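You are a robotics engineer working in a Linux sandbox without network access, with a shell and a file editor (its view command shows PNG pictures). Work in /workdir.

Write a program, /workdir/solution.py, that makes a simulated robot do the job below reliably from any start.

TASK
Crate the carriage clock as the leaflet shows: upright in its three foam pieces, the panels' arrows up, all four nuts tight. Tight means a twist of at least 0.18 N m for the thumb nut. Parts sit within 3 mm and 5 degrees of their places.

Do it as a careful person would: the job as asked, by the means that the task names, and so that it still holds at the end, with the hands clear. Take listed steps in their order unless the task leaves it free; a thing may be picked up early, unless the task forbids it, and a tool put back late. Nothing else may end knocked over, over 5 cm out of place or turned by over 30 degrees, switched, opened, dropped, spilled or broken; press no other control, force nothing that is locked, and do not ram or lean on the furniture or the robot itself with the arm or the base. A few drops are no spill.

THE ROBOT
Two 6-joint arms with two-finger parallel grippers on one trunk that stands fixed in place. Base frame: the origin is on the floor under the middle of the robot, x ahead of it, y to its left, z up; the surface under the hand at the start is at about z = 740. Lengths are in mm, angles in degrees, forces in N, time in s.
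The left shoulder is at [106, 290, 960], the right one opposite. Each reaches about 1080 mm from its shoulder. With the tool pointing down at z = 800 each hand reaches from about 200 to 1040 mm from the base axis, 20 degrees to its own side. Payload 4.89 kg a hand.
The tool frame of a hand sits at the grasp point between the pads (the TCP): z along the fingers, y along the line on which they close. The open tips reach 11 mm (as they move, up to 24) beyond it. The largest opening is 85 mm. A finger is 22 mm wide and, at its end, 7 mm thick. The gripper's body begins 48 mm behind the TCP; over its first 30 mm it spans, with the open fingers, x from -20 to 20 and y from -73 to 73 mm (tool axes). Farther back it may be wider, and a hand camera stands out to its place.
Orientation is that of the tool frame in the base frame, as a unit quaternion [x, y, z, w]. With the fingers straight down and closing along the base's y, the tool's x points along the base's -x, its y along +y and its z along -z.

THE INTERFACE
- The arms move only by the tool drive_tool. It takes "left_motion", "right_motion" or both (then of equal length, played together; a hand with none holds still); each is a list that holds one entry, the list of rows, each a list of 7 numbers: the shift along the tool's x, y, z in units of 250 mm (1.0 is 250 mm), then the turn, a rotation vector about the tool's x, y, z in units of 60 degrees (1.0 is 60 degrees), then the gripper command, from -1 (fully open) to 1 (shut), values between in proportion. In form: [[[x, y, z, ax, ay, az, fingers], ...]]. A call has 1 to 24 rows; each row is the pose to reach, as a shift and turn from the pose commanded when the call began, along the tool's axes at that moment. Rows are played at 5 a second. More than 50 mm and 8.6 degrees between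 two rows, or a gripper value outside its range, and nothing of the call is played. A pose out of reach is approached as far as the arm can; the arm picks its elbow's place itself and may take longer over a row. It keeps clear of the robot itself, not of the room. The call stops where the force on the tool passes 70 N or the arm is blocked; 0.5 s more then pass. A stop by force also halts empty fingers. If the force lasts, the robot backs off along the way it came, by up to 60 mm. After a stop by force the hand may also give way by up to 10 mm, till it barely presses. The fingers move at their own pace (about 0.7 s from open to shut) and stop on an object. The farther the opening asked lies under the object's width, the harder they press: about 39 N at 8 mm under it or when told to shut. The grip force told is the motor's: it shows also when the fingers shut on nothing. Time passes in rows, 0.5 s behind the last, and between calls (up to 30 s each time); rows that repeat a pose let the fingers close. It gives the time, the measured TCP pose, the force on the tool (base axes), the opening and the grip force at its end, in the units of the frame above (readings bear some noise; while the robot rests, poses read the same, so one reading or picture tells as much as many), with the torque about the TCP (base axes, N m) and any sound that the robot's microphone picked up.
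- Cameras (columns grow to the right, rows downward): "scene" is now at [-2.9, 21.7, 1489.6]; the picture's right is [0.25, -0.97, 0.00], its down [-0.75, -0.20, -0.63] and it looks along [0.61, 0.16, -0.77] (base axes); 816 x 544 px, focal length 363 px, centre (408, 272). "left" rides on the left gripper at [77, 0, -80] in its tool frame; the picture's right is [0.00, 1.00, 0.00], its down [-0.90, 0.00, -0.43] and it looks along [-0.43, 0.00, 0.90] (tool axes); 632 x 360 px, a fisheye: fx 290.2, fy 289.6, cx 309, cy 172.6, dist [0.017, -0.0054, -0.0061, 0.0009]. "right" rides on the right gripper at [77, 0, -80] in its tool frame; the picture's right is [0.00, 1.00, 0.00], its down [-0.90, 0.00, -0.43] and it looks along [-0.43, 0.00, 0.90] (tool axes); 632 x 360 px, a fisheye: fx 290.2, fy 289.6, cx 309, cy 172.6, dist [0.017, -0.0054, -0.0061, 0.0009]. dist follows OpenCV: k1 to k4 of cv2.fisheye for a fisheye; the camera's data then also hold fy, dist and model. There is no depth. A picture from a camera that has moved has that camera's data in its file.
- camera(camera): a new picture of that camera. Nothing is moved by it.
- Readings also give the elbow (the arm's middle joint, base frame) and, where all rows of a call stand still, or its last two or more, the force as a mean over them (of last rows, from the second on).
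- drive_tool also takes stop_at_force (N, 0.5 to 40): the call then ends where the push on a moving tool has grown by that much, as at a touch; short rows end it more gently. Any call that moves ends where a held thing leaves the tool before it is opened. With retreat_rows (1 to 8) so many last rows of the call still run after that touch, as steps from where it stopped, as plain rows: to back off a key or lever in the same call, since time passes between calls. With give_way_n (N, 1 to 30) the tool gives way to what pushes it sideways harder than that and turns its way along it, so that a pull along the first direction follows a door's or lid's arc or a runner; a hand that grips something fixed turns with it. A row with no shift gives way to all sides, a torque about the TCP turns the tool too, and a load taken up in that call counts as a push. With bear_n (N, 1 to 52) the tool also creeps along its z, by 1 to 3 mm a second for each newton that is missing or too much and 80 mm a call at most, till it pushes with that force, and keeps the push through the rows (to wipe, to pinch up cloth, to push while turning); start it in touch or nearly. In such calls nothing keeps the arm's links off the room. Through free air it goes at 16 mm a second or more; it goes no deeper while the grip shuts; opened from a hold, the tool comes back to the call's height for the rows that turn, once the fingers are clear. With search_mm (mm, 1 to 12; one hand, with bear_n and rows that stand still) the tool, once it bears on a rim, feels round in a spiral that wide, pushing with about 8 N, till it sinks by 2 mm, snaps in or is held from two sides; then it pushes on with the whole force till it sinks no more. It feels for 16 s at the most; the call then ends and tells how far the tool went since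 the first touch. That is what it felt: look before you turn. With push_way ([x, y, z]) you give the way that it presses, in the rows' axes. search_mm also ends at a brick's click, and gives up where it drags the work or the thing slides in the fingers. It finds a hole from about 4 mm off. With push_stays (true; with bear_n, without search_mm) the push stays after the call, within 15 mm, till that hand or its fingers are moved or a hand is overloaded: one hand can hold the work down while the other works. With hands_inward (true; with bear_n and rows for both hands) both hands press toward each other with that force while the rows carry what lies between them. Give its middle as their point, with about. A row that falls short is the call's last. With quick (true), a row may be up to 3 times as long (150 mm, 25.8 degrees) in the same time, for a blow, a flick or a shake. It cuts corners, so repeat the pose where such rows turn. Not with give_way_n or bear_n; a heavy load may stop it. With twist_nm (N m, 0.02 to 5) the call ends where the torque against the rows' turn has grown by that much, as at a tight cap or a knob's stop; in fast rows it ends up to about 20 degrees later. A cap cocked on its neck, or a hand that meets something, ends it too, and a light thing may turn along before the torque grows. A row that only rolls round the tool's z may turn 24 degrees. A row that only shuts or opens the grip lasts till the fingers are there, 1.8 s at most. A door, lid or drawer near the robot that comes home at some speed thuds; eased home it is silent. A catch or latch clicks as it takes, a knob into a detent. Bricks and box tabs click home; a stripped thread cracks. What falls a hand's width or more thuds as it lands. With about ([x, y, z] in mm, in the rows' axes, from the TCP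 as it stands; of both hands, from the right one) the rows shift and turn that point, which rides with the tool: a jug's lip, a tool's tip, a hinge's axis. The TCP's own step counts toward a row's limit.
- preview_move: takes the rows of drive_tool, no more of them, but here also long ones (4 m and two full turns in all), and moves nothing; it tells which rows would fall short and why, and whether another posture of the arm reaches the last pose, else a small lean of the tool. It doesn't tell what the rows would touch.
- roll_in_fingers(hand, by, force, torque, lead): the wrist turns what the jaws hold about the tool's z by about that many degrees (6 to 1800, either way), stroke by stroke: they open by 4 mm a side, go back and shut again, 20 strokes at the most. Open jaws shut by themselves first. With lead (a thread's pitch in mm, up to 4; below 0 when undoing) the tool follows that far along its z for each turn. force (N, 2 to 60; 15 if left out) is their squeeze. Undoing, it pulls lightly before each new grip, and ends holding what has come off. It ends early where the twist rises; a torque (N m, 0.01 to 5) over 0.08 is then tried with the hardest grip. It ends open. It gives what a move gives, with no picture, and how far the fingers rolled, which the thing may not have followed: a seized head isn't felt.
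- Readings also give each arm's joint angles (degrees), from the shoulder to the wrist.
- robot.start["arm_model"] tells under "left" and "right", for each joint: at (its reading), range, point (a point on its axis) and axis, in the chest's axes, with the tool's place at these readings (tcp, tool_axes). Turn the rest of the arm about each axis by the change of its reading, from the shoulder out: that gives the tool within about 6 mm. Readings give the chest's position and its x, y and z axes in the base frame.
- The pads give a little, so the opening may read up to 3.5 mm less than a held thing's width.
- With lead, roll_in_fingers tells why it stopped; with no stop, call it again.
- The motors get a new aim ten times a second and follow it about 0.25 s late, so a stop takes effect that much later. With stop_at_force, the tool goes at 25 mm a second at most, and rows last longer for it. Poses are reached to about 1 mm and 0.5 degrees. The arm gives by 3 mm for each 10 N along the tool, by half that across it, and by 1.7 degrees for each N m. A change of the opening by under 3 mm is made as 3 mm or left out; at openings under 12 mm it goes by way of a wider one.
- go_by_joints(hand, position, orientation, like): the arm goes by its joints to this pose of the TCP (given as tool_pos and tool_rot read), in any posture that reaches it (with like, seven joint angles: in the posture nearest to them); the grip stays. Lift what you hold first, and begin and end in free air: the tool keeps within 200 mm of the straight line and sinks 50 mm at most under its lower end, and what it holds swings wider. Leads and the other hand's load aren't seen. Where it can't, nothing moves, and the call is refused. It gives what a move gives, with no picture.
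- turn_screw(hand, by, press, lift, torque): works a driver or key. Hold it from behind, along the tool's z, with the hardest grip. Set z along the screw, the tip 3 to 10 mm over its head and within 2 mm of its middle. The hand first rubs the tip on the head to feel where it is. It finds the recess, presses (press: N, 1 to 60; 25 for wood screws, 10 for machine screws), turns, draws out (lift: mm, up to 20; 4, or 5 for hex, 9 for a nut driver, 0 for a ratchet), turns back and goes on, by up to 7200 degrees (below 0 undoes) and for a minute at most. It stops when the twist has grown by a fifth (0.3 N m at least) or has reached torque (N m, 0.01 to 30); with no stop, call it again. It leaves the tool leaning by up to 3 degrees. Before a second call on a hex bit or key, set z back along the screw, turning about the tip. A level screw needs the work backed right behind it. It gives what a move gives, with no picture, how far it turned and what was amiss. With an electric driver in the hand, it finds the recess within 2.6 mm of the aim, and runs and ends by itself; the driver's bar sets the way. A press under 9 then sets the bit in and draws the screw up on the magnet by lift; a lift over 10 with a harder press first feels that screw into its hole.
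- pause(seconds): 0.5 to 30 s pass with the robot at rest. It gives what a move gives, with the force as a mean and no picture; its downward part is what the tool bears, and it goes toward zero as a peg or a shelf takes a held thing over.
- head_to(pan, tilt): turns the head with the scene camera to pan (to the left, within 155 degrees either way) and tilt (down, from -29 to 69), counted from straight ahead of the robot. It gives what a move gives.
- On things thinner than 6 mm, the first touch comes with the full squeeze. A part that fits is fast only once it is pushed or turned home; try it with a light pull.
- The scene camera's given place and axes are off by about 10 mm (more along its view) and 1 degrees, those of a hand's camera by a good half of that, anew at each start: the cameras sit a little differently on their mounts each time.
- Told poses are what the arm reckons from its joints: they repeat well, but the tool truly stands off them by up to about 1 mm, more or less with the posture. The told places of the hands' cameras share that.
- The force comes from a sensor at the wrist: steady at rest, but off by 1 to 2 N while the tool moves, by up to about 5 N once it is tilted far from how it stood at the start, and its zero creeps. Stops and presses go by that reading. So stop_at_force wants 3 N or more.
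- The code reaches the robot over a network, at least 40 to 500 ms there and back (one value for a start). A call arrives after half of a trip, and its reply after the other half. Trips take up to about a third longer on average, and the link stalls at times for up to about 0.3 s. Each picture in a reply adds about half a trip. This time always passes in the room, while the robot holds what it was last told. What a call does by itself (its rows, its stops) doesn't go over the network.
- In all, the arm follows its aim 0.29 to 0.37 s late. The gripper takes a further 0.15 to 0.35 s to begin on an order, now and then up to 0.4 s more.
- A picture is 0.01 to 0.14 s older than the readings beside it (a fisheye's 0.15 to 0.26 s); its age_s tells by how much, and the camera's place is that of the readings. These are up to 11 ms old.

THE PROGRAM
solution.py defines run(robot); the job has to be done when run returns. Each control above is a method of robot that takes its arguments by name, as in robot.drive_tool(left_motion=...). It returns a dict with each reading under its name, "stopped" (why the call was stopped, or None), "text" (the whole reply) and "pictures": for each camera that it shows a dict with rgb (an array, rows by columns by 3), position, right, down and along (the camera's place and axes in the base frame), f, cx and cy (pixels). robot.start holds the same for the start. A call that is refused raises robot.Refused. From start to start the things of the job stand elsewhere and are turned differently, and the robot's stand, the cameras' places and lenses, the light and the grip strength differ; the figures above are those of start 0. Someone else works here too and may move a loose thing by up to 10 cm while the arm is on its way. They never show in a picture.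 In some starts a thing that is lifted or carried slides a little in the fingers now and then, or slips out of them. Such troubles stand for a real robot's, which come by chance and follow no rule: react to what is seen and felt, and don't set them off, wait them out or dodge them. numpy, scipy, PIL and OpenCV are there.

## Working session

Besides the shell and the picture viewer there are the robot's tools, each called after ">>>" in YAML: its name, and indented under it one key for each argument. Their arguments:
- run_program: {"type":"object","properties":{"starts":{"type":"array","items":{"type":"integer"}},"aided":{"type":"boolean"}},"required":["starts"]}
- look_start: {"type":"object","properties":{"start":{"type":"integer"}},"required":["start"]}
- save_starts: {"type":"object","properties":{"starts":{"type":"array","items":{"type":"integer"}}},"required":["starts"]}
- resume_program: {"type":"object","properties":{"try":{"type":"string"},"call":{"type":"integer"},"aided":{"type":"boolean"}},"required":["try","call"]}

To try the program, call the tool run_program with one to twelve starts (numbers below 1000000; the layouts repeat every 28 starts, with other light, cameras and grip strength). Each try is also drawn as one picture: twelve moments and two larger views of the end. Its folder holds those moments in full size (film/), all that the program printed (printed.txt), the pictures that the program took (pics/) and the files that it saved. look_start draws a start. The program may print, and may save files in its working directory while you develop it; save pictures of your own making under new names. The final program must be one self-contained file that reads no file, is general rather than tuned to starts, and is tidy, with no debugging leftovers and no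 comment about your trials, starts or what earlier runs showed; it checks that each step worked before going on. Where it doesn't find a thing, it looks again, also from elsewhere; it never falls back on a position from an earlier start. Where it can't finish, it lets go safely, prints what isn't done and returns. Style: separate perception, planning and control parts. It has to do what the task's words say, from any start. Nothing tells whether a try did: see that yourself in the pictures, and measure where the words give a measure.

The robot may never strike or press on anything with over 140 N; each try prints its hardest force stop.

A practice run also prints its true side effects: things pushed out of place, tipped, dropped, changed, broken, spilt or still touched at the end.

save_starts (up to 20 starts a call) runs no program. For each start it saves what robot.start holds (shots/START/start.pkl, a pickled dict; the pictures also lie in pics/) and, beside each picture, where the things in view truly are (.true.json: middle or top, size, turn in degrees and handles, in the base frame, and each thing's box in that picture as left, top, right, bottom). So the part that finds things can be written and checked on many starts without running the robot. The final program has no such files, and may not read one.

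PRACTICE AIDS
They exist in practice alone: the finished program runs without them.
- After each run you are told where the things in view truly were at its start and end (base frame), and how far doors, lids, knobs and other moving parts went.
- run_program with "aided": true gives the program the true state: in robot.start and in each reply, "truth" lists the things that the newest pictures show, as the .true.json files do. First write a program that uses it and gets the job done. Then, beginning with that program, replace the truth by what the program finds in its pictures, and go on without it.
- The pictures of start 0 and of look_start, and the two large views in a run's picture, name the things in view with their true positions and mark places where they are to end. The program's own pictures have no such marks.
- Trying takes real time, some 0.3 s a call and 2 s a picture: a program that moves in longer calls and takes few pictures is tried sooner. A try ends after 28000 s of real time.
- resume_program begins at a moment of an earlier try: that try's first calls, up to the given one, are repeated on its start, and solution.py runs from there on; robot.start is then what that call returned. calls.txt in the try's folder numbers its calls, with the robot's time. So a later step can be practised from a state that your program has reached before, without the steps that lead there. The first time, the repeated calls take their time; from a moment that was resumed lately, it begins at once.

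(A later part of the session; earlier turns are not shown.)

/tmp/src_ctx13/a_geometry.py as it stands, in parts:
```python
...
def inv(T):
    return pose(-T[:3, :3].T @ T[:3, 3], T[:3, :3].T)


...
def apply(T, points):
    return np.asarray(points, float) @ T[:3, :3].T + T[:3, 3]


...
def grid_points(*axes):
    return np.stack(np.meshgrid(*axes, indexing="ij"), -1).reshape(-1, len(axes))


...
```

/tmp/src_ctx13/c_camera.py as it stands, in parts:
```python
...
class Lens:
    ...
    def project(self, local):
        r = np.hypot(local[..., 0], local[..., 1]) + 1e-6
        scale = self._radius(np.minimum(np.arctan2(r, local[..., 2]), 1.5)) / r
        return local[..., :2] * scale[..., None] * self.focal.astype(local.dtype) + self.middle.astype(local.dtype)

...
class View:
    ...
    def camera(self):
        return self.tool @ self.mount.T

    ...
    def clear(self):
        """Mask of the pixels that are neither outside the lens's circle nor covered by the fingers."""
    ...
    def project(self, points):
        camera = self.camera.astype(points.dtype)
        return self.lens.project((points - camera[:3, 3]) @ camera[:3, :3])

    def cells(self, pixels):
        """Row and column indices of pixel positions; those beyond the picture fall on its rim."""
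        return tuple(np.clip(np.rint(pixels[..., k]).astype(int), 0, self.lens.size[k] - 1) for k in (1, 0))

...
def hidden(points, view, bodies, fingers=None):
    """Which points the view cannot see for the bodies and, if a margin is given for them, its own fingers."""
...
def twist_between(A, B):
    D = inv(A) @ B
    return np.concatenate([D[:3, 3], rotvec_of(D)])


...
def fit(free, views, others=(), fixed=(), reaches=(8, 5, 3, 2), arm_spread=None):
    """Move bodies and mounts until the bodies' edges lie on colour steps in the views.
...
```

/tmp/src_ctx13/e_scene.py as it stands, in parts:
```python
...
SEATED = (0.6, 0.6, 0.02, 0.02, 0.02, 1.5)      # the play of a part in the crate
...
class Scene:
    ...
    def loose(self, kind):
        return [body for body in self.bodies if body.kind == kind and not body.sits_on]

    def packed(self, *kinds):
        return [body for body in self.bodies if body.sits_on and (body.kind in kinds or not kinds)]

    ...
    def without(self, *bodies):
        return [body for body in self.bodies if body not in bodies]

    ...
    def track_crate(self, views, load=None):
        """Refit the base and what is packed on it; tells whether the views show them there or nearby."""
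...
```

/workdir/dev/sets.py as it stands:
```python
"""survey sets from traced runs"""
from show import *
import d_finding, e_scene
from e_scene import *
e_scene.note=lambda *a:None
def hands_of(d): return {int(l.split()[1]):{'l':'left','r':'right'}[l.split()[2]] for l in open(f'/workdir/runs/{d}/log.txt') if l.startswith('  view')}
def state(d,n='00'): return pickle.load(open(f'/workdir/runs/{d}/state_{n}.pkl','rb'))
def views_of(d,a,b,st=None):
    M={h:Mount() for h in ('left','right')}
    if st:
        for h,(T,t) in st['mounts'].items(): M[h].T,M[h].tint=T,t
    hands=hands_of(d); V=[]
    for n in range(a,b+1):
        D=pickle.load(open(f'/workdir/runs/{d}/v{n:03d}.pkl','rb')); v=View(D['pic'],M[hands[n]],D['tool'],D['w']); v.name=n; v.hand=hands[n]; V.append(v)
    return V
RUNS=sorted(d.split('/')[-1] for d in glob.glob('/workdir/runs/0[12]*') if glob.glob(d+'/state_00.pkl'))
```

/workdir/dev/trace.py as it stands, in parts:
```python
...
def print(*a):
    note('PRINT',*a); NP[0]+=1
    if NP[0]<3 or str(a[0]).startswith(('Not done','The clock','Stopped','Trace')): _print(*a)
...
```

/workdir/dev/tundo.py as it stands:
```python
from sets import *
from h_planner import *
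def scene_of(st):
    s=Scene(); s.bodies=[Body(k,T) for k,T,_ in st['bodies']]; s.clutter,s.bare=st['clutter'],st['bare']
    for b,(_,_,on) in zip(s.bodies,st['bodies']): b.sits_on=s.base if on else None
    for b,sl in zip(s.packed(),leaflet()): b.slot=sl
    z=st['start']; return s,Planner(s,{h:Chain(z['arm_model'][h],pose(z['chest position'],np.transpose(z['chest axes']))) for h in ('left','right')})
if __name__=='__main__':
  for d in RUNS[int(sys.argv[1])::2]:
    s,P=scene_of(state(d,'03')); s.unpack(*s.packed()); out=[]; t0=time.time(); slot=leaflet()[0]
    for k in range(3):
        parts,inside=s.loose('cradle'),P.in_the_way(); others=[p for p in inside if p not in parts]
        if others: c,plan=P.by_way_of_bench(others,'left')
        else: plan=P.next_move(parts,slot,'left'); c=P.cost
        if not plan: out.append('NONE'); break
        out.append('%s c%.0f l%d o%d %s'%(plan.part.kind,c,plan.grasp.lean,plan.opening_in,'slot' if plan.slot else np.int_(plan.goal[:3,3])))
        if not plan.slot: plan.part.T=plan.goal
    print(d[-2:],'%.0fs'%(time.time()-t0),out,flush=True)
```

View /tmp/a.png

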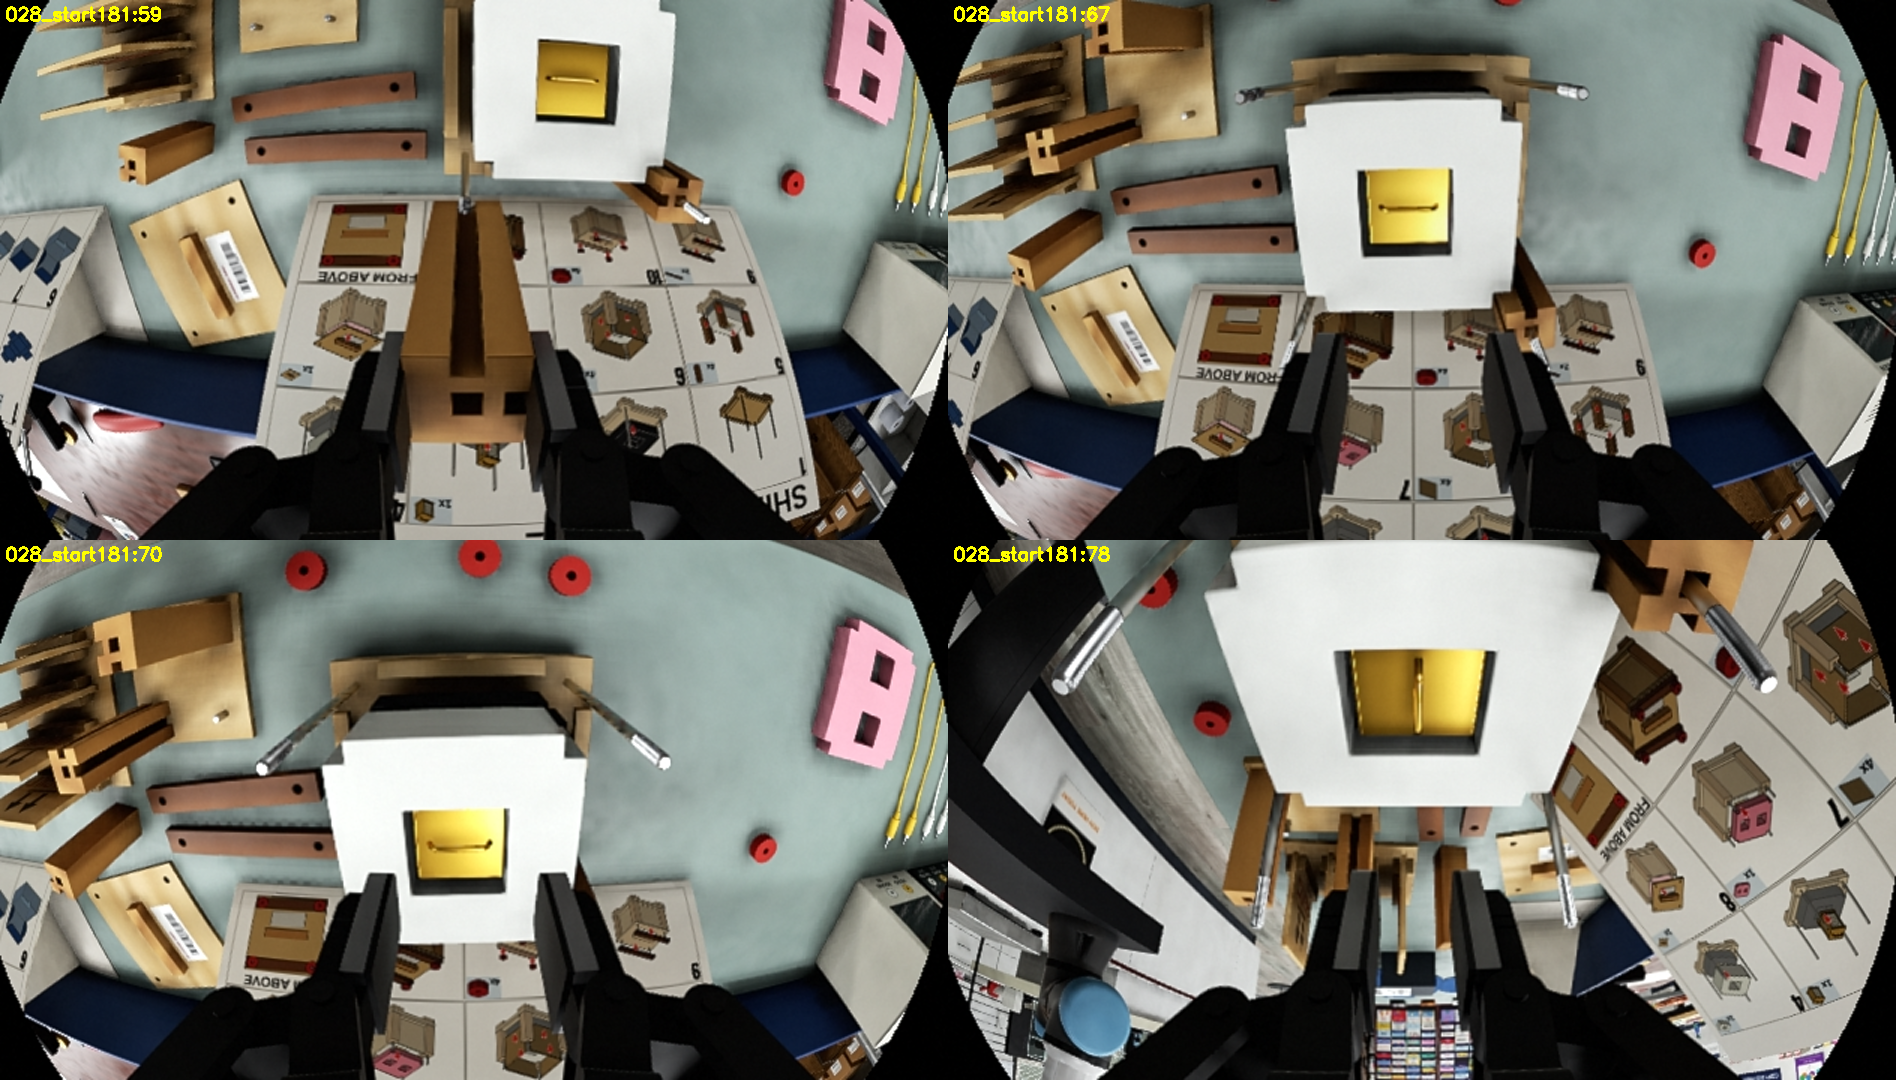

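```bash
cd /workdir; cat > dev/thidden.py <<'EOF'
"""free fit of the parts that the top hides, from the last pictures that show them"""
from tundo import *
import re
for d in sorted(x.split('/')[-1] for x in glob.glob('/workdir/runs/%s_*'%sys.argv[1])):
    slot=None; seen={}
    for l in open(f'/workdir/runs/{d}/log.txt'):
        if l.startswith('====='): slot=int(l.split()[1])
        if l.startswith('  view'): last=int(l.split()[1])
        if l.startswith('  seated') and slot is not None: seen[slot]=last
    if 11 not in seen: continue
    out=[]
    for n,kinds in ((6,('cradle','clock','collar')),(9,('clock','collar')),(10,('clock','collar')),(11,('pad',))):
        st=state(d,'%02d'%(n+1)); s,P=scene_of(st); V=views_of(d,seen[n],seen[n],st)
        if n==6: V+=views_of(d,seen[5],seen[5],st)
        s.track_crate(V)
        for _ in range(2): fit({s.base:(1,1,.5,.08,.08,.5),**{p:((3,3,.3,.1,.1,3) if p.kind in kinds else SEATED) for p in s.packed()}},V,s.bodies,reaches=(6,4,3,2))
        out+=['%s%s'%(k[:3],np.round(twist_between(p.slot.T,p.T)[[0,1,5]],1)) for k in kinds for p in s.packed(k)]+['|']
    print(d[-3:],*out,flush=True)
EOF
dev/py dev/thidden.py 028
```

```text
168 cra[0.4 0.1 0.2] clo[ 1.  -0.2 -0.2] col[0.1 0.3 0.4] | clo[ 0.7 -1.3 -0.7] col[-0.2 -0.7 -0.2] | clo[ 0.2 -0.8 -0.2] col[-1.   0.1 -0.4] | pad[ 0.4  0.1 -0.5] |
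172 cra[ 0.2  0.3 -0. ] clo[ 0.6 -0.7  0.1] col[ 0.4 -0.6  0.2] | clo[ 1.1 -0.1  0.2] col[0.1 0.  0.3] | clo[-0.9  0.  -0.4] col[0.8 0.6 0.1] | pad[0.1 0.5 0. ] |
173 cra[-0.2  0.2  0.3] clo[-0.1 -0.9  0.5] col[-1.3 -0.5 -0.2] | clo[ 0.6 -0.9  0.7] col[-1.3 -0.6 -0. ] | clo[ 1.6 -0.4  0.9] col[-0.1 -0.4  0.2] | pad[ 0.3 -0.3 -0.2] |
177 cra[ 1.   1.2 -0.2] clo[-0.3 -0.2  0.1] col[-0.4  0.3 -0.2] | clo[ 0.1 -0.9  0.8] col[-0.2  0.1  0.4] | clo[-0.9  0.4 -0.3] col[ 0.2  1.1 -0.2] | pad[ 0.2  0.1 -0.1] |
181 cra[-0.   0.7  0.2] clo[-0.6  0.7  0. ] col[-0.5  0.6 -0.1] | clo[ 1.9 -0.2 -0.4] col[ 0.1 -0.5 -0.2] | clo[-0.7  0.7 -0.6] col[-1.2 -0.4 -0.1] | pad[ 0.2  0.8 -0.1] |
182 cra[-1.1 -0.3 -0.3] clo[ 1.8 -0.2 -0.2] col[-0.2 -0.1 -0.3] | clo[ 0.8 -2.2 -0.1] col[-1.1 -0.8 -0.3] | clo[ 1.7 -1.3 -0.2] col[-0.3  0.6 -0.4] | pad[ 0.6 -0.2  0.3] |
```

```bash
cd /workdir; cat > dev/tarrows.py <<'EOF'
from tundo import *
by={}
for d in RUNS: by[int(d.split('start')[1])%28]=d
print(sorted(by), [k for k in range(28) if k not in by])
rows=[]
for k in sorted(by):
    d=by[k]; st=state(d,'00'); s,P=scene_of(st)
    try: V=views_of(d,1,24,st)
    except Exception as e: print(d,e); continue
    tiles=[]
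    for p in s.loose('panel'):
        best=None
        for v in V:
            e=apply(inv(p.T),v.camera[:3,3]); sg=np.sign(e[1])
            pts=apply(p.T,grid_points(np.linspace(-30,30,7),(3.3*sg,),np.linspace(25,90,8)))
            vis=(v.clear[v.cells(v.project(pts))]&~hidden(pts,v,s.without(p))).mean()
            w=vis*(abs(e[1])/np.linalg.norm(e-(0,0,55))**2)**.7
            if best is None or w>best[0]: best=(w,v,sg)
        w,v,sg=best
        G=grid_points(np.linspace(109,0,76),(3*sg,),np.linspace(-58,58,80))[:,::-1]
        px=v.project(apply(p.T,G)).astype(np.float32).reshape(76,80,2)
        t=cv2.remap(v.rgb,px,None,cv2.INTER_LINEAR); t=np.clip(t*(170/np.percentile(t,90)),0,255).astype(np.uint8)
        tiles.append(np.pad(t,((2,2),(2,2),(0,0))))
    while len(tiles)<4: tiles.append(np.zeros_like(tiles[0]))
    r=np.hstack(tiles+[np.zeros((80,30,3),np.uint8)]); cv2.putText(r,str(k),(338,40),0,.5,(255,255,0),1); rows.append(r)
while len(rows)%4: rows.append(np.zeros_like(rows[0]))
im=np.vstack([np.hstack(rows[i:i+4]) for i in range(0,len(rows),4)])
cv2.imwrite('/tmp/a.png',cv2.resize(im[...,::-1],None,fx=1.3,fy=1.3))
EOF
dev/py dev/tarrows.py
```

```text
[0, 1, 2, 3, 4, 5, 6, 7, 8, 9, 10, 12, 13, 14, 17, 18, 22, 23, 24, 26, 27] [11, 15, 16, 19, 20, 21, 25]
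```

View /tmp/a.png

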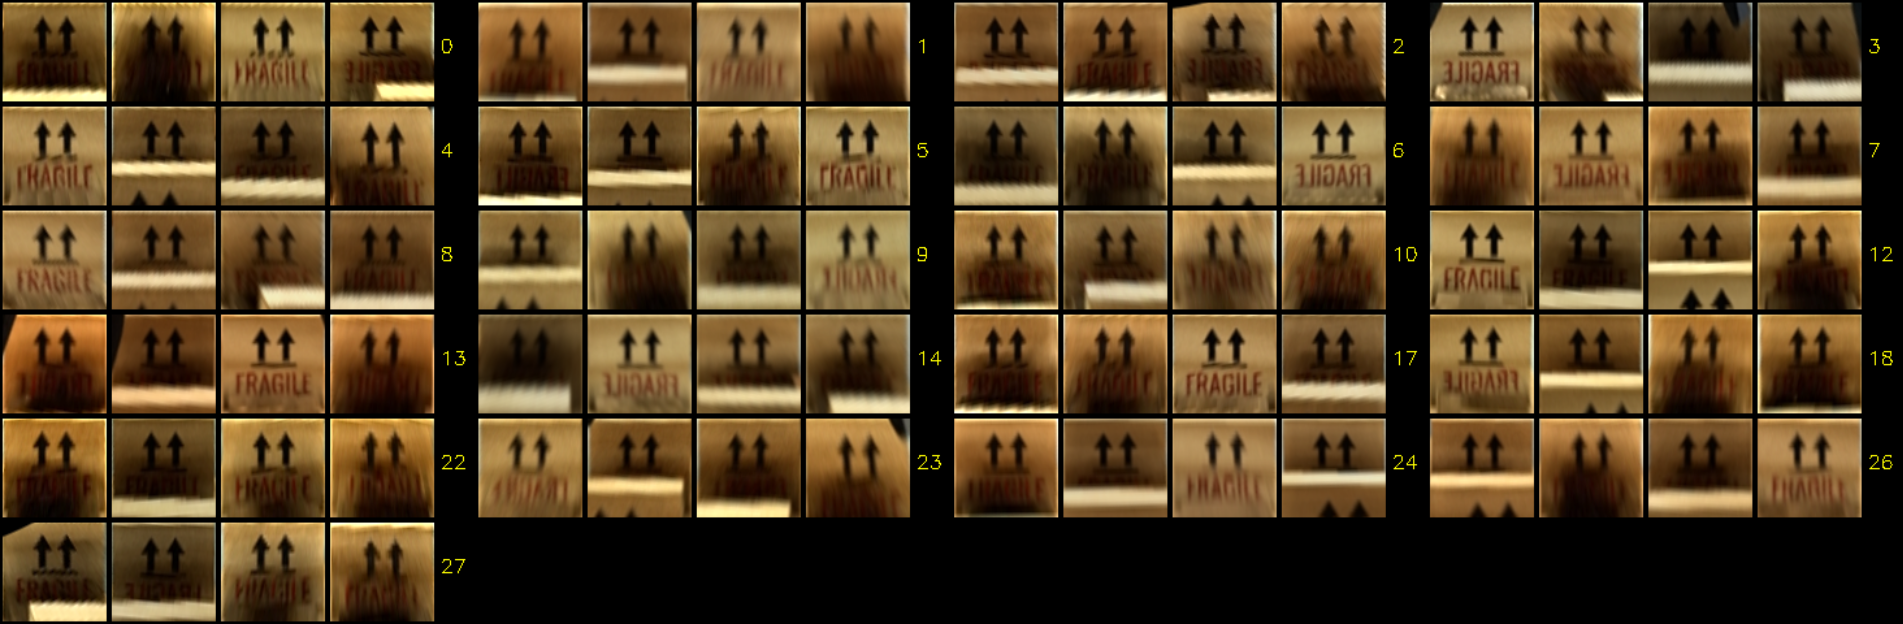

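```bash
cd /workdir; cat dev/build.py; dev/py dev/build.py --final; sed -n 1,290p solution.py
```

```text
"""build.py [--final] [extra.py ...]: concatenate src modules (+ dev extras) into solution.py"""
import sys,glob,re,os
final='--final' in sys.argv
extras=[a for a in sys.argv[1:] if not a.startswith('--')]
out=[]
for f in sorted(glob.glob('/workdir/src/[a-z]_*.py'))+extras:
    s=open(f).read()
    s=re.sub(r'^from (?:[a-z]_\w+) import \*\n+','',s,flags=re.M)
    if final: s=''.join(l for l in s.splitlines(True) if not l.rstrip().endswith('# dev'))
    out.append(s.strip('\n')+'\n')
open('/workdir/solution.py','w').write('\n\n'.join(out))
compile(open('/workdir/solution.py').read(),'solution.py','exec')
print('built',sum(o.count('\n') for o in out),'lines')
built 2623 lines
import contextlib
import itertools
import math
from collections import Counter
from dataclasses import dataclass, replace
from functools import cached_property, lru_cache

import cv2
import numpy as np
from scipy import ndimage
from scipy.linalg import block_diag
from scipy.spatial import cKDTree
from scipy.spatial.transform import Rotation


# ======================================================================
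# Geometry (mm and degrees; a pose is a 4 x 4 matrix)
# ======================================================================

UP = np.array([0.0, 0.0, 1.0])
DOWN = np.diag([-1.0, 1.0, -1.0])     # fingers down, camera on the robot's side


def unit(v):
    v = np.asarray(v, float)
    return v / np.maximum(np.linalg.norm(v, axis=-1, keepdims=True), 1e-9)


def spin(rotvec):
    """Rotation matrix of a rotation vector given in degrees."""
    return Rotation.from_rotvec(np.asarray(rotvec, float), degrees=True).as_matrix()


def rot_x(angle):
    c, s = math.cos(math.radians(angle)), math.sin(math.radians(angle))
    return np.array([[1.0, 0, 0], [0, c, -s], [0, s, c]])


def rot_y(angle):
    c, s = math.cos(math.radians(angle)), math.sin(math.radians(angle))
    return np.array([[c, 0, s], [0, 1.0, 0], [-s, 0, c]])


def rot_z(angle):
    c, s = math.cos(math.radians(angle)), math.sin(math.radians(angle))
    return np.array([[c, -s, 0], [s, c, 0], [0, 0, 1.0]])


def rotvec_of(rot):
    return Rotation.from_matrix(rot[:3, :3]).as_rotvec(degrees=True)


def pose(position=(0, 0, 0), rot=None):
    T = np.eye(4)
    T[:3, 3] = position
    if rot is not None:
        T[:3, :3] = rot
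    return T


def flat_pose(x, y, z, yaw=0.0):
    return pose((x, y, z), rot_z(yaw))


def inv(T):
    return pose(-T[:3, :3].T @ T[:3, 3], T[:3, :3].T)


def poses(positions, rots):
    """A stack of poses."""
    positions, rots = np.asarray(positions, float), np.asarray(rots, float)
    T = np.zeros(np.broadcast_shapes(positions.shape[:-1], rots.shape[:-2]) + (4, 4))
    T[..., :3, :3], T[..., :3, 3], T[..., 3, 3] = rots, positions, 1.0
    return T


def apply(T, points):
    return np.asarray(points, float) @ T[:3, :3].T + T[:3, 3]


def shifted(T, by):
    """The pose moved by a vector of the outer frame."""
    return pose(T[:3, 3] + np.asarray(by, float), T[:3, :3])


def yaw_of(T):
    return math.degrees(math.atan2(T[1, 0], T[0, 0]))


def tilt_of(T):
    return math.degrees(math.acos(np.clip(T[2, 2], -1, 1)))


def stood_up(T):
    """A pose without its tilt."""
    return flat_pose(*T[:3, 3], yaw_of(T))


def wrap(angle, period=360.0):
    return (angle + period / 2) % period - period / 2


def gap(A, B):
    """Distance and angle between two poses."""
    return (float(np.linalg.norm(A[:3, 3] - B[:3, 3])),
            float(np.linalg.norm(rotvec_of(A[:3, :3].T @ B[:3, :3]))))


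def blend(A, B, share):
    turn = rotvec_of(A[:3, :3].T @ B[:3, :3])
    return pose(A[:3, 3] + share * (B[:3, 3] - A[:3, 3]), A[:3, :3] @ spin(share * turn))


def frame_with_z(z, x_hint=(1.0, 0.0, 0.0)):
    """A rotation with the given z axis and its x axis nearest to the hint."""
    z = unit(z)
    x = np.asarray(x_hint, float) - z * np.dot(x_hint, z)
    if np.linalg.norm(x) < 1e-3:
        x = np.cross(z, (0.0, 1.0, 0.1))
    x = unit(x)
    return np.column_stack([x, np.cross(z, x), z])


def box_distance(points, boxes):
    """Distance of each point to the nearest of some axis-aligned boxes, negative inside."""
    middle, half = boxes.mean(1), (boxes[:, 1] - boxes[:, 0]) / 2
    x, y, z = (np.abs(points[:, k] - middle[:, k, None]) - half[:, k, None] for k in range(3))
    outside = np.sqrt(np.maximum(x, 0) ** 2 + np.maximum(y, 0) ** 2 + np.maximum(z, 0) ** 2)
    return (outside + np.minimum(np.maximum(np.maximum(x, y), z), 0)).min(0)


def grown(boxes, margin):
    return boxes + np.array([[-margin], [margin]])


def within(points, bounds, margin):
    """Which points lie in a box, or within a margin of it."""
    inside = (points > bounds[0] - margin) & (points < bounds[1] + margin)
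    return inside[:, 0] & inside[:, 1] & inside[:, 2]


def grid_points(*axes):
    return np.stack(np.meshgrid(*axes, indexing="ij"), -1).reshape(-1, len(axes))


def lean_of(tool):
    """The rotation vector that leans a tool from straight down to where it points."""
    axis = np.cross(-UP, tool[:3, 2])
    return unit(axis) * math.degrees(math.acos(np.clip(-tool[2, 2], -1, 1)))


def heading_of(tool):
    """A tool's turn about its own axis, counted like a yaw: 0 with the camera on the robot's side."""
    return yaw_of(spin(-lean_of(tool)) @ tool[:3, :3] @ DOWN)


def tool_pose(position, heading=0.0, lean=(0.0, 0.0, 0.0)):
    return pose(position, spin(lean) @ rot_z(heading) @ DOWN)


def backed(tool, distance):
    """A tool pose drawn back along the fingers."""
    return tool @ pose((0.0, 0.0, -distance))


# ======================================================================
# Shapes of the parts and of the hand
# ======================================================================

class Shape:
    """A rigid shape made of blocks (x0, x1, y0, y1, z0, z1), less some cut-outs.

    It holds boxes that hide things, solids for clearance tests, and points along its
    edges for matching with pictures. Rings (x, y, z, radius, facing) are circular edges
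    of a face that looks up (1) or down (-1), a hole's with a negative radius;
    rods (x, y, z0, z1, radius) are upright cylinders, seen by their outline.
    Points lie a step apart, but no edge has fewer than least.
    """

    def __init__(self, blocks=(), cuts=(), rings=(), rods=(), extras=(), step=3.0, least=2):
        self.boxes = np.zeros((0, 2, 3))
        self.ridges = []          # straight convex edges: both ends and the normal of one face
        self._rows = []
        if len(blocks):
            self._add_blocks(np.reshape(blocks, (-1, 3, 2)), np.reshape(cuts, (-1, 3, 2)), step, least)
        for x, y, z, radius, facing in rings:
            for a in np.linspace(0, 2 * np.pi, int(max(12, 7 * radius / step)), endpoint=False):
                c, s = math.cos(a), math.sin(a)
                wall = (c, s, 0) if radius > 0 else facing * UP
                self._add_point((x + radius * c, y + radius * s, z), (-s, c, 0), facing * UP, wall, (99, 99), 0)
        for x, y, z0, z1, radius in rods:
            for z, side in itertools.product(np.arange(z0 + 1, z1, step), (-radius, radius)):
                self._add_point((x, y, z), UP, 0 * UP, 0 * UP, (99, 99), side)
        rows = np.array(self._rows)
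        self.points, self.tangents = rows[:, 0:3], rows[:, 3:6]
        self.normals = rows[:, 6:12].reshape(-1, 2, 3)
        self.face_widths, self.bulge = rows[:, 12:14], rows[:, 14]
        self.samples = np.random.default_rng(0).permutation(np.flatnonzero(self.bulge == 0))
        self.solids = np.concatenate([self.boxes, np.reshape(extras, (-1, 3, 2)).transpose(0, 2, 1)])
        self.screens = self.boxes if len(blocks) else self.solids
        self.bounds = np.array([self.solids[:, 0].min(0), self.solids[:, 1].max(0)])
        self.corners = grid_points(*self.bounds.T)
        self.hull = np.concatenate([grid_points(*box.T) for box in self.solids])
        self.centre = self.bounds.mean(0)
        self.radius = float(np.linalg.norm(self.bounds[1] - self.centre))
        inner = (self.points - 2.5 * self.normals.sum(1))[self.samples]
        self.inner = inner[box_distance(inner, self.solids) < 0]

    def _add_point(self, point, tangent, normal_a, normal_b, widths, bulge):
        self._rows.append([*point, *tangent, *normal_a, *normal_b, *widths, bulge])

    def _add_blocks(self, blocks, cuts, step, least):
        planes = [np.unique(np.concatenate([blocks[:, k].ravel(), cuts[:, k].ravel()])) for k in range(3)]
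        middles = np.stack(np.meshgrid(*[(p[1:] + p[:-1]) / 2 for p in planes], indexing="ij"), -1)

        def covered(boxes):
            inside = (middles[..., None, :] > boxes[:, :, 0]) & (middles[..., None, :] < boxes[:, :, 1])
            return inside.all(-1).any(-1)

        full = covered(blocks) & ~covered(cuts)
        self.boxes = self._merge_cells(full.copy(), planes)
        for axis in range(3):
            order = [axis, (axis + 1) % 3, (axis + 2) % 3]
            self._add_edges(np.pad(full, 1).transpose(order), [planes[k] for k in order], np.eye(3)[order], step, least)

    @staticmethod
    def _merge_cells(left, planes):
        boxes = []
        while left.any():
            lo = np.argwhere(left)[0]
            hi = lo + 1
            for axis in range(3):
                while hi[axis] < left.shape[axis]:
                    wider = hi + np.eye(3, dtype=int)[axis]
                    if not left[tuple(map(slice, lo, wider))].all():
                        break
                    hi = wider
            left[tuple(map(slice, lo, hi))] = False
            boxes.append([[planes[k][end[k]] for k in range(3)] for end in (lo, hi)])
        return np.array(boxes, float)

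    def _add_edges(self, full, planes, axes, step, least):
        """Edges along axes[0] lie where one or three of the four cells round a grid line are solid."""
        for j, k in itertools.product(range(len(planes[1])), range(len(planes[2]))):
            around = full[1:-1, j:j + 2, k:k + 2]
            start = 0
            for pattern, run in itertools.groupby(map(tuple, around.reshape(-1, 4))):
                first, start = start, start + len(list(run))
                if sum(pattern) not in (1, 3):
                    continue
                convex = sum(pattern) == 1
                a, b = divmod(pattern.index(convex), 2)
                sign = -1 if convex else 1
                normals = sign * (2 * a - 1) * axes[1], sign * (2 * b - 1) * axes[2]
                cells = full[first + 1]
                widths = (self._face_width(cells[j] != cells[j + 1], planes[2], k, b),
                          self._face_width(cells[:, k] != cells[:, k + 1], planes[1], j, a))
                lo, hi = planes[0][first], planes[0][start]
                if convex:
                    self.ridges.append([np.array([t, planes[1][j], planes[2][k]]) @ axes for t in (lo, hi)] + [normals[0]])
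                count = int(max(least, round((hi - lo) / step)))
                for t in np.linspace(lo, hi, 2 * count + 1)[1::2]:
                    point = np.array([t, planes[1][j], planes[2][k]]) @ axes
                    self._add_point(point, axes[0], *normals, widths, 0)

    @staticmethod
    def _face_width(is_face, plane, index, upward):
        end = index
        while is_face[end + upward]:
            end += 1 if upward else -1
        return abs(plane[end] - plane[index])


def block(length, width, z0, z1, x=0.0, y=0.0):
    return (x - length / 2, x + length / 2, y - width / 2, y + width / 2, z0, z1)


TABLE_Z = 740.0
CORNERS = [(-1, -1), (1, -1), (1, 1), (-1, 1)]
ROD_OFFSET = 68.0
ROD_XY = [(ROD_OFFSET * a, ROD_OFFSET * b) for a, b in CORNERS]
DECK_Z = 26.0
ROD_TOP_Z = 172.0
NUT_HEIGHT = 16.0


def foam(height, cuts):
    notches = [block(23, 23, 0, height, 63 * a, 63 * b) for a, b in CORNERS]
    return Shape([block(126, 126, 0, height)], notches + cuts)
```

```bash
cd /workdir; cat src/c_camera.py
```

```text
from b_shapes import *


# ======================================================================
# Perception: hand cameras and the fitting of shapes to their pictures
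# ======================================================================

NOMINAL_MOUNT = pose((77.0, 0.0, -80.0), rot_z(90) @ rot_x(-25.55))

# Ranges of log red/green and log blue/green, both counted from the bench mat's, and of log brightness.
COLOURS = {
    "mat": ((-0.06, 0.06), (-0.06, 0.06), (4.2, 6.0)),
    "plywood": ((0.05, 0.55), (-0.65, -0.13), (3.0, 6.0)),
    "pine": ((0.20, 0.75), (-0.95, -0.33), (2.9, 6.0)),
    "mahogany": ((0.22, 0.65), (-0.52, -0.06), (3.4, 5.3)),
    "brass": ((-0.02, 0.60), (-1.70, -0.45), (3.0, 6.0)),
    "pink": ((0.16, 0.55), (0.00, 0.26), (4.3, 6.0)),
    "white": ((-0.01, 0.22), (-0.10, 0.12), (4.3, 6.0)),
    "paper": ((-0.05, 0.30), (-0.30, 0.12), (4.2, 6.0)),
    "black": ((-0.10, 0.20), (-0.08, 0.20), (2.4, 4.5)),
    "red": ((0.58, 3.00), (-0.40, 0.35), (2.8, 6.0)),
}
GLARE = 238


class Lens:
    """Projection of a pinhole or fisheye camera, from the data of one of its pictures."""

    def __init__(self, picture):
        self.focal = np.array([picture["f"], picture.get("fy", picture["f"])], float)
        self.middle = np.array([picture["cx"], picture["cy"]], float)
        self.fisheye = picture.get("model") == "fisheye"
        self.dist = np.resize(np.append(picture.get("dist", []), np.zeros(4)), 4)
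        self.size = np.array(picture["rgb"].shape[1::-1])

    def _radius(self, angle):
        if not self.fisheye:
            return np.tan(np.minimum(angle, 1.5))
        k, t = self.dist.tolist(), angle * angle
        return angle * (1 + t * (k[0] + t * (k[1] + t * (k[2] + t * k[3]))))

    def project(self, local):
        r = np.hypot(local[..., 0], local[..., 1]) + 1e-6
        scale = self._radius(np.minimum(np.arctan2(r, local[..., 2]), 1.5)) / r
        return local[..., :2] * scale[..., None] * self.focal.astype(local.dtype) + self.middle.astype(local.dtype)

    def rays(self, pixels):
        d = (np.asarray(pixels, float) - self.middle) / self.focal
        r = np.linalg.norm(d, axis=-1, keepdims=True) + 1e-9
        angles = np.linspace(0, 1.45, 400)
        angle = np.interp(r, self._radius(angles), angles)
        return np.concatenate([d / r * np.sin(angle), np.cos(angle)], -1)

    def covers(self, pixels, margin=4):
        inside = ((pixels > margin) & (pixels < self.size - 1 - margin)).all(-1)
        return inside & (np.linalg.norm((pixels - self.middle) / self.focal, axis=-1) < 1.04)


class Mount:
    """Where a camera truly sits on its hand, and the tint in which it shows the bench mat."""

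    def __init__(self):
        self.T = NOMINAL_MOUNT.copy()
        self.tint = np.zeros(3)


class View:
    """One picture of a hand camera, with the pose and opening of that hand."""

    def __init__(self, picture, mount, tool, opening):
        self.rgb = np.ascontiguousarray(picture["rgb"][..., :3], np.uint8)
        self.lens = Lens(picture)
        self.mount = mount
        self.opening = opening
        self._masks = {}
        left, _, right = np.linalg.svd(np.column_stack([picture[k] for k in ("right", "down", "along")]))
        self.tool = pose(tool[:3, 3], left @ right @ NOMINAL_MOUNT[:3, :3].T)

    @property
    def camera(self):
        return self.tool @ self.mount.T

    @cached_property
    def finger_boxes(self):
        boxes = hand_shape(round(self.opening)).boxes
        return boxes[boxes[:, 1, 2] > -80]

    @cached_property
    def tints(self):
        logs = np.log(cv2.GaussianBlur(self.rgb, (3, 3), 0).astype(np.float32) + 12)
        return np.dstack([logs[..., 0] - logs[..., 1], logs[..., 2] - logs[..., 1], logs.mean(2)])

    def mask(self, colour):
        if colour not in self._masks:
            low, high = np.transpose(COLOURS[colour]) + self.mount.tint
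            self._masks[colour] = cv2.inRange(self.tints, low, high) > 0
        return self._masks[colour]

    @cached_property
    def edge_maps(self):
        """For eight directions: how near each pixel is to a colour edge of that direction (0 to 255)."""
        smooth = cv2.GaussianBlur(np.sqrt(self.rgb.astype(np.float32) + 20) * 24, (0, 0), 1.0)
        dx, dy = cv2.Sobel(smooth, cv2.CV_32F, 1, 0), cv2.Sobel(smooth, cv2.CV_32F, 0, 1)
        xx, yy, xy = (dx * dx).sum(2), (dy * dy).sum(2), (dx * dy).sum(2)
        across, strength = 0.5 * np.arctan2(2 * xy, xx - yy), np.sqrt(np.hypot(xx - yy, 2 * xy))
        edges = cv2.Canny(*[(strength * f(across)).astype(np.int16) for f in (np.cos, np.sin)], 25, 50, L2gradient=True)
        maps = []
        for k in range(8):
            along = (edges > 0) & (np.abs(wrap(np.degrees(across) + 90 - 22.5 * k, 180)) < 20)
            distance = cv2.distanceTransform((~along).astype(np.uint8), cv2.DIST_L2, 3)
            maps.append((255 / (1 + (distance / 2.0) ** 2)).astype(np.uint8))
        return np.array(maps)

    @cached_property
    def clear(self):
        """Mask of the pixels that are neither outside the lens's circle nor covered by the fingers."""
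        width, height = self.lens.size
        pixels = grid_points(np.arange(0, height, 4) + 1.5, np.arange(0, width, 4) + 1.5)[:, ::-1]
        eye = self.mount.T[:3, 3]
        far = eye + 250 * self.lens.rays(pixels) @ self.mount.T[:3, :3].T
        free = self.lens.covers(pixels, 2) & ~rays_blocked(far, eye, grown(self.finger_boxes, 1.0))
        return np.kron(free.reshape(-(-height // 4), -1), np.ones((4, 4), bool))[:height, :width]

    def project(self, points):
        camera = self.camera.astype(points.dtype)
        return self.lens.project((points - camera[:3, 3]) @ camera[:3, :3])

    def cells(self, pixels):
        """Row and column indices of pixel positions; those beyond the picture fall on its rim."""
        return tuple(np.clip(np.rint(pixels[..., k]).astype(int), 0, self.lens.size[k] - 1) for k in (1, 0))

    def colour_at(self, points, colour):
        """Which points are shown in a colour, and which could be: glare on metal tells nothing."""
        cells = self.cells(self.project(points))
        has, telling = self.mask(colour)[cells], self.clear[cells]
        if colour == "brass":
            telling &= has | (self.rgb[(*cells, 0)] < GLARE)
        return has & telling, telling

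    def edge_nearness(self, pixels, along):
        direction = np.rint(np.arctan2(along[..., 1], along[..., 0]) * (8 / np.pi)).astype(int) % 8
        return self.edge_maps[(direction, *self.cells(pixels))] / np.float32(255)

    def hits_plane(self, pixels, z):
        camera = self.camera
        rays = self.lens.rays(pixels) @ camera[:3, :3].T
        return camera[:3, 3] + rays * ((z - camera[2, 3]) / np.minimum(rays[..., 2:], -1e-3))


def sample(image, pixels):
    """Bilinear look-up of an image at an array of pixel positions."""
    flat = np.asarray(pixels, np.float32).reshape(-1, 2)
    padded = np.resize(flat, (max(1, -(-len(flat) // 1024)), 1024, 2))
    values = cv2.remap(image, padded, None, cv2.INTER_LINEAR, borderMode=cv2.BORDER_REPLICATE)
    return values.reshape(-1, *image.shape[2:])[:len(flat)].reshape(*pixels.shape[:-1], *image.shape[2:])


def rays_blocked(starts, eye, boxes, skip=1.5):
    """Which of the lines from the starts to the eye pass through any of the boxes."""
    way = (eye - starts).astype(np.float32)
    length = np.linalg.norm(way, axis=1, keepdims=True)
    slope = length / np.where(np.abs(way) < 1e-4, 1e-4, way)
    starts, boxes = starts.astype(np.float32), boxes.astype(np.float32)
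    near, far = np.float32(skip), length
    for k in range(3):
        a = (boxes[:, 0, k] - starts[:, k, None]) * slope[:, k, None]
        b = (boxes[:, 1, k] - starts[:, k, None]) * slope[:, k, None]
        near, far = np.maximum(near, np.minimum(a, b)), np.minimum(far, np.maximum(a, b))
    return (near < far).any(1)


def hidden(points, view, bodies, fingers=None):
    """Which points the view cannot see for the bodies and, if a margin is given for them, its own fingers."""
    eye = view.camera[:3, 3]
    blocked = np.zeros(len(points), bool)
    if not len(points):
        return blocked
    middle = points.mean(0)
    way, reach = middle - eye, np.linalg.norm(points - middle, axis=1).max()
    screens = [] if fingers is None else [(view.tool, grown(view.finger_boxes, fingers))]
    for body in bodies:
        T = body.pose_in(view)
        offset = apply(T, body.shape.centre) - eye
        along = np.clip(offset @ way / (way @ way), 0, 1)
        if np.linalg.norm(offset - along * way) < body.shape.radius + reach * along + 5:
            screens.append((T, body.shape.screens))
    for T, boxes in screens:
        back = inv(T)
        blocked |= rays_blocked(apply(back, points), apply(back, eye), boxes)
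    return blocked


def visible_edges(body, view, others, spacing=2.5):
    """Edge points of a body that a view shows well: indices, places, pixels and pixel normals."""
    shape, T, eye = body.shape, body.pose_in(view), view.camera[:3, 3]
    sight = apply(inv(T), eye) - shape.points
    distance = np.linalg.norm(sight, axis=1)
    sight /= distance[:, None]
    scale = view.lens.focal[0] / distance
    facing = np.einsum("nij,nj->ni", shape.normals, sight)
    thin = (facing.min(1) > 0) & ((facing * shape.face_widths).min(1) * scale < 3.0)
    across = np.cross(shape.tangents, sight)
    usable = ((facing.max(1) > 0.03) | (shape.bulge != 0)) & ~thin & (np.linalg.norm(across, axis=1) > 0.25)
    index = np.flatnonzero(usable)
    index = index[::max(1, int(spacing / (3.0 * scale.mean())))]
    local = shape.points[index] + shape.bulge[index, None] * unit(across[index])
    points = apply(T, local)
    pixels = view.project(points)
    keep = view.lens.covers(pixels)
    probes = apply(T, local + 0.4 * shape.normals[index].sum(1))[keep]
    screens = [body] + [other for other in others if other is not body]
    keep[keep] = ~hidden(probes, view, screens, {"fingers": None, "panel": 1.0 - 1.3 * body.on_hand}.get(body.kind, 1.0))
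    index, points, pixels = index[keep], points[keep], pixels[keep]
    along = unit(view.project(points + 0.5 * shape.tangents[index] @ T[:3, :3].T) - pixels)
    return index, points, pixels, along[:, ::-1] * (-1, 1)


def find_steps(view, pixels, normals, reach):
    """The three best colour steps across each edge point: offsets (pixels) and strengths."""
    offsets = np.arange(-reach - 2, reach + 2.1, 0.5)
    lines = pixels[:, None] + offsets[:, None] * normals[:, None]
    along = (normals[:, ::-1] * (-1, 1))[:, None]
    strips = [sample(view.rgb, lines + t * along).astype(np.float32) for t in (-1.3, 0.0, 1.3)]
    profile = (strips[0] + strips[1] + strips[2]) / 3
    slope = np.linalg.norm(ndimage.gaussian_filter1d(profile, 1.3, axis=1, order=1), axis=2) * 2
    sideways = np.linalg.norm(ndimage.gaussian_filter1d(strips[2] - strips[0], 1.3, axis=1), axis=2) / 2.6
    before, middle, after = slope[:, 2:-4], slope[:, 3:-3], slope[:, 4:-2]
    strength = (middle - 1.2 * sideways[:, 3:-3]) / np.sqrt((profile[:, 3:-3].mean(2) + 25) / 150)
    strength = np.where((middle > before) & (middle >= after), np.maximum(strength, 0), 0)
    fine = offsets[3:-3] + 0.25 * (after - before) / np.maximum(2 * middle - before - after, 1e-3)
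    best = np.argsort(-strength * np.exp(-0.5 * (offsets[3:-3] / (reach + 1)) ** 2), axis=1)[:, :3]
    return np.take_along_axis(fine, best, 1), np.take_along_axis(strength, best, 1)


def step_weight(strength):
    return strength ** 2 / (strength ** 2 + 6.0 ** 2)


@dataclass
class EdgeMatch:
    """Colour steps found near the edges of one body in one view."""
    body: Body
    view: View
    index: np.ndarray
    points: np.ndarray
    gradient: np.ndarray     # pixels across the edge for each mm that its point moves
    offsets: np.ndarray
    strengths: np.ndarray

    def agreement(self, tolerance=1.0):
        return (step_weight(self.strengths) * np.exp(-0.5 * (self.offsets / tolerance) ** 2)).max(1)


def match_edges(body, view, others, reach):
    index, points, pixels, normals = visible_edges(body, view, others)
    if len(index) < 3:
        return None
    moved = view.project(points[:, None] + 0.1 * np.eye(3))
    gradient = np.einsum("nkj,nj->nk", moved - pixels[:, None], normals) / 0.1
    return EdgeMatch(body, view, index, points, gradient, *find_steps(view, pixels, normals, reach))


def twist_pose(twist):
    return pose(twist[:3], spin(twist[3:]))


def twist_between(A, B):
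    D = inv(A) @ B
    return np.concatenate([D[:3, 3], rotvec_of(D)])


def twist_rows(T, points, gradient):
    """How pixel offsets change with a small shift (mm) and turn (degrees) of the frame T."""
    local = gradient @ T[:3, :3]
    return np.hstack([local, np.radians(np.cross(apply(inv(T), points), local))])


# How far a pose is expected to lie from its first guess: x, y, z (mm), then turns (degrees).
RESTING = (30, 30, 0.5, 0.05, 0.05, 20)
FREE = (20, 20, 20, 20, 20, 20)
MOUNT_SPREAD = (5, 5, 5, 1, 1, 1)
ARM_SPREAD = (0.25, 0.25, 0.25, 0.03, 0.03, 0.03)


def fit(free, views, others=(), fixed=(), reaches=(8, 5, 3, 2), arm_spread=None):
    """Move bodies and mounts until the bodies' edges lie on colour steps in the views.

    free maps each body or mount to its expected spread (or covariance). Fixed bodies are matched but stay;
    the others only hide things. With arm_spread each view's pose may give a little, too.
    Sets each body's support: the share of its visible edges that the pictures confirm.
    """
    free = dict(free)
    bodies = [b for b in free if isinstance(b, Body)] + list(fixed)
    screens = bodies + [b for b in others if b not in bodies]
    if arm_spread is not None:
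        free.update({view: arm_spread for view in views})
    name = {item: "tool" if isinstance(item, View) else "T" for item in free}
    guess = {item: getattr(item, name[item]).copy() for item in free}
    column = {item: 6 * k for k, item in enumerate(free)}
    stiffness = block_diag(*[np.linalg.inv(np.diag(np.square(s, dtype=float)) if np.ndim(s) == 1 else s)
                             for s in free.values()])

    def matches_at(reach):
        pairs = [(b, v) for v in views for b in bodies if b.only_in in (None, v)]
        return [m for m in (match_edges(b, v, screens, reach) for b, v in pairs) if m]

    for reach in reaches:
        terms = []
        for m in matches_at(reach):
            frames = [(m.body, m.body.pose_in(m.view), 1), (m.view.mount, m.view.camera, -1)]
            if not m.body.on_hand:
                frames.append((m.view, m.view.tool, -1))
            if m.body.sits_on:
                frames.append((m.body.sits_on, m.body.sits_on.T, 1))
            frames = [f for f in frames if f[0] in free]
            if frames:
                terms.append((m, np.concatenate([column[item] + np.arange(6) for item, _, _ in frames]),
                              np.hstack([sign * twist_rows(T, m.points, m.gradient) for _, T, sign in frames])))
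        away = np.concatenate([twist_between(guess[item], getattr(item, name[item])) for item in free])
        step = np.zeros(len(away))
        for scale in np.geomspace(0.7 * reach, max(0.6, 0.2 * reach), 4):
            H, b = stiffness.copy(), -stiffness @ away
            for m, columns, J in terms:
                misfit = (m.offsets - (J @ step[columns])[:, None]) / scale
                weights = step_weight(m.strengths) * np.exp(-0.5 * misfit ** 2)
                pick = np.arange(len(J)), weights.argmax(1)
                weighted = J.T * weights[pick]
                H[np.ix_(columns, columns)] += weighted @ J
                b[columns] += weighted @ m.offsets[pick]
            step = np.linalg.solve(H, b)
        for item, k in column.items():
            setattr(item, name[item], getattr(item, name[item]) @ twist_pose(step[k:k + 6]))

    matches = matches_at(2)
    for body in bodies:
        votes = np.concatenate([m.agreement() for m in matches if m.body is body] + [np.zeros(5)])
        body.support = float(votes.mean())
    return matches


@lru_cache(maxsize=64)
def sight_table(shape):
    """For each sample of a shape's edges, and each way from it to a cell of a cube: does the shape leave it free?"""
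    pick = shape.samples[:400]
    probes = np.repeat(shape.points[pick] + 0.4 * shape.normals[pick].sum(1), 9 ** 3, axis=0)
    ways = np.tile(grid_points(*[np.arange(-4, 5)] * 3), (len(pick), 1))
    return ~rays_blocked(probes, probes + 100 * ways, shape.screens).reshape(len(pick), 9, 9, 9)


def edge_votes(shape, candidates, view, count=48, mask=None):
    """For a stack of poses: summed edge nearness of the edge points that a view would show, and their number."""
    pick = shape.samples[:count]
    local = (inv(view.camera) @ candidates).astype(np.float32)
    turn = local[:, :3, :3].transpose(0, 2, 1)
    points = shape.points[pick].astype(np.float32) @ turn + local[:, None, :3, 3]
    sights = -points @ local[:, :3, :3]
    cells = np.rint(4 * sights / np.abs(sights).max(-1, keepdims=True)).astype(int) + 4
    seen = sight_table(shape)[(np.arange(len(pick)), *np.moveaxis(cells, -1, 0))]
    seen &= np.maximum(*[np.einsum("npk,pk->np", sights, shape.normals[pick, side]) for side in range(2)]) > 0
    pixels = view.lens.project(points)
    along = view.lens.project(points + shape.tangents[pick].astype(np.float32) @ turn) - pixels
    seen &= (view.clear if mask is None else mask)[view.cells(pixels)]
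    return (view.edge_nearness(pixels, along) * seen).sum(1), seen.sum(1)


def colour_share(points, views, colour):
    """For each set of points in a stack: how often the views show them in a colour, of the times they can."""
    hits, seen = 0, 1e-3
    for view in views:
        has, telling = view.colour_at(points.astype(np.float32), colour)
        hits, seen = hits + has.sum(-1), seen + telling.sum(-1)
    return hits / seen


def calibrate_tint(views):
    """The commonest light tint under the cameras is the bench mat's."""
    tints = []
    for view in views:
        spots = grid_points(np.arange(480, 680, 8.0), view.camera[1, 3] + np.arange(-250, 250, 8.0), [TABLE_Z])
        cells = view.cells(view.project(spots))
        tints.append(view.tints[cells][view.clear[cells]])
    tints = np.vstack(tints)
    levels = np.arange(-0.3, 0.2, 0.01)
    counts = ndimage.gaussian_filter(np.histogram2d(*tints[tints[:, 2] > 4.4, :2].T, levels)[0], 2)
    views[0].mount.tint[:2] = levels[list(np.unravel_index(counts.argmax(), counts.shape))] + 0.005


def calibrate_on_fingers(views):
    """Set the mount of one hand's camera so that the finger pads fall on their pictures."""
    mount = views[0].mount
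    pads = [Body("fingers", pose(), True, pad_shape(view.opening), only_in=view) for view in views]
    shifts = grid_points(np.arange(-12, 12.1, 1.5), np.arange(-12, 12.1, 1.5), np.arange(-18, 18.1, 2))
    shifts = shifts @ mount.T[:3, :3].T
    votes = sum(edge_votes(pad.shape, view.tool @ poses(-shifts, np.eye(3)), view, 80, np.ones_like(view.clear))[0]
                for pad, view in zip(pads, views))
    mount.T = shifted(mount.T, shifts[votes.argmax()])
    fit({mount: MOUNT_SPREAD}, views, fixed=pads, reaches=(6, 4, 3, 2))
    for view in views:
        del view.clear
    return pads
```

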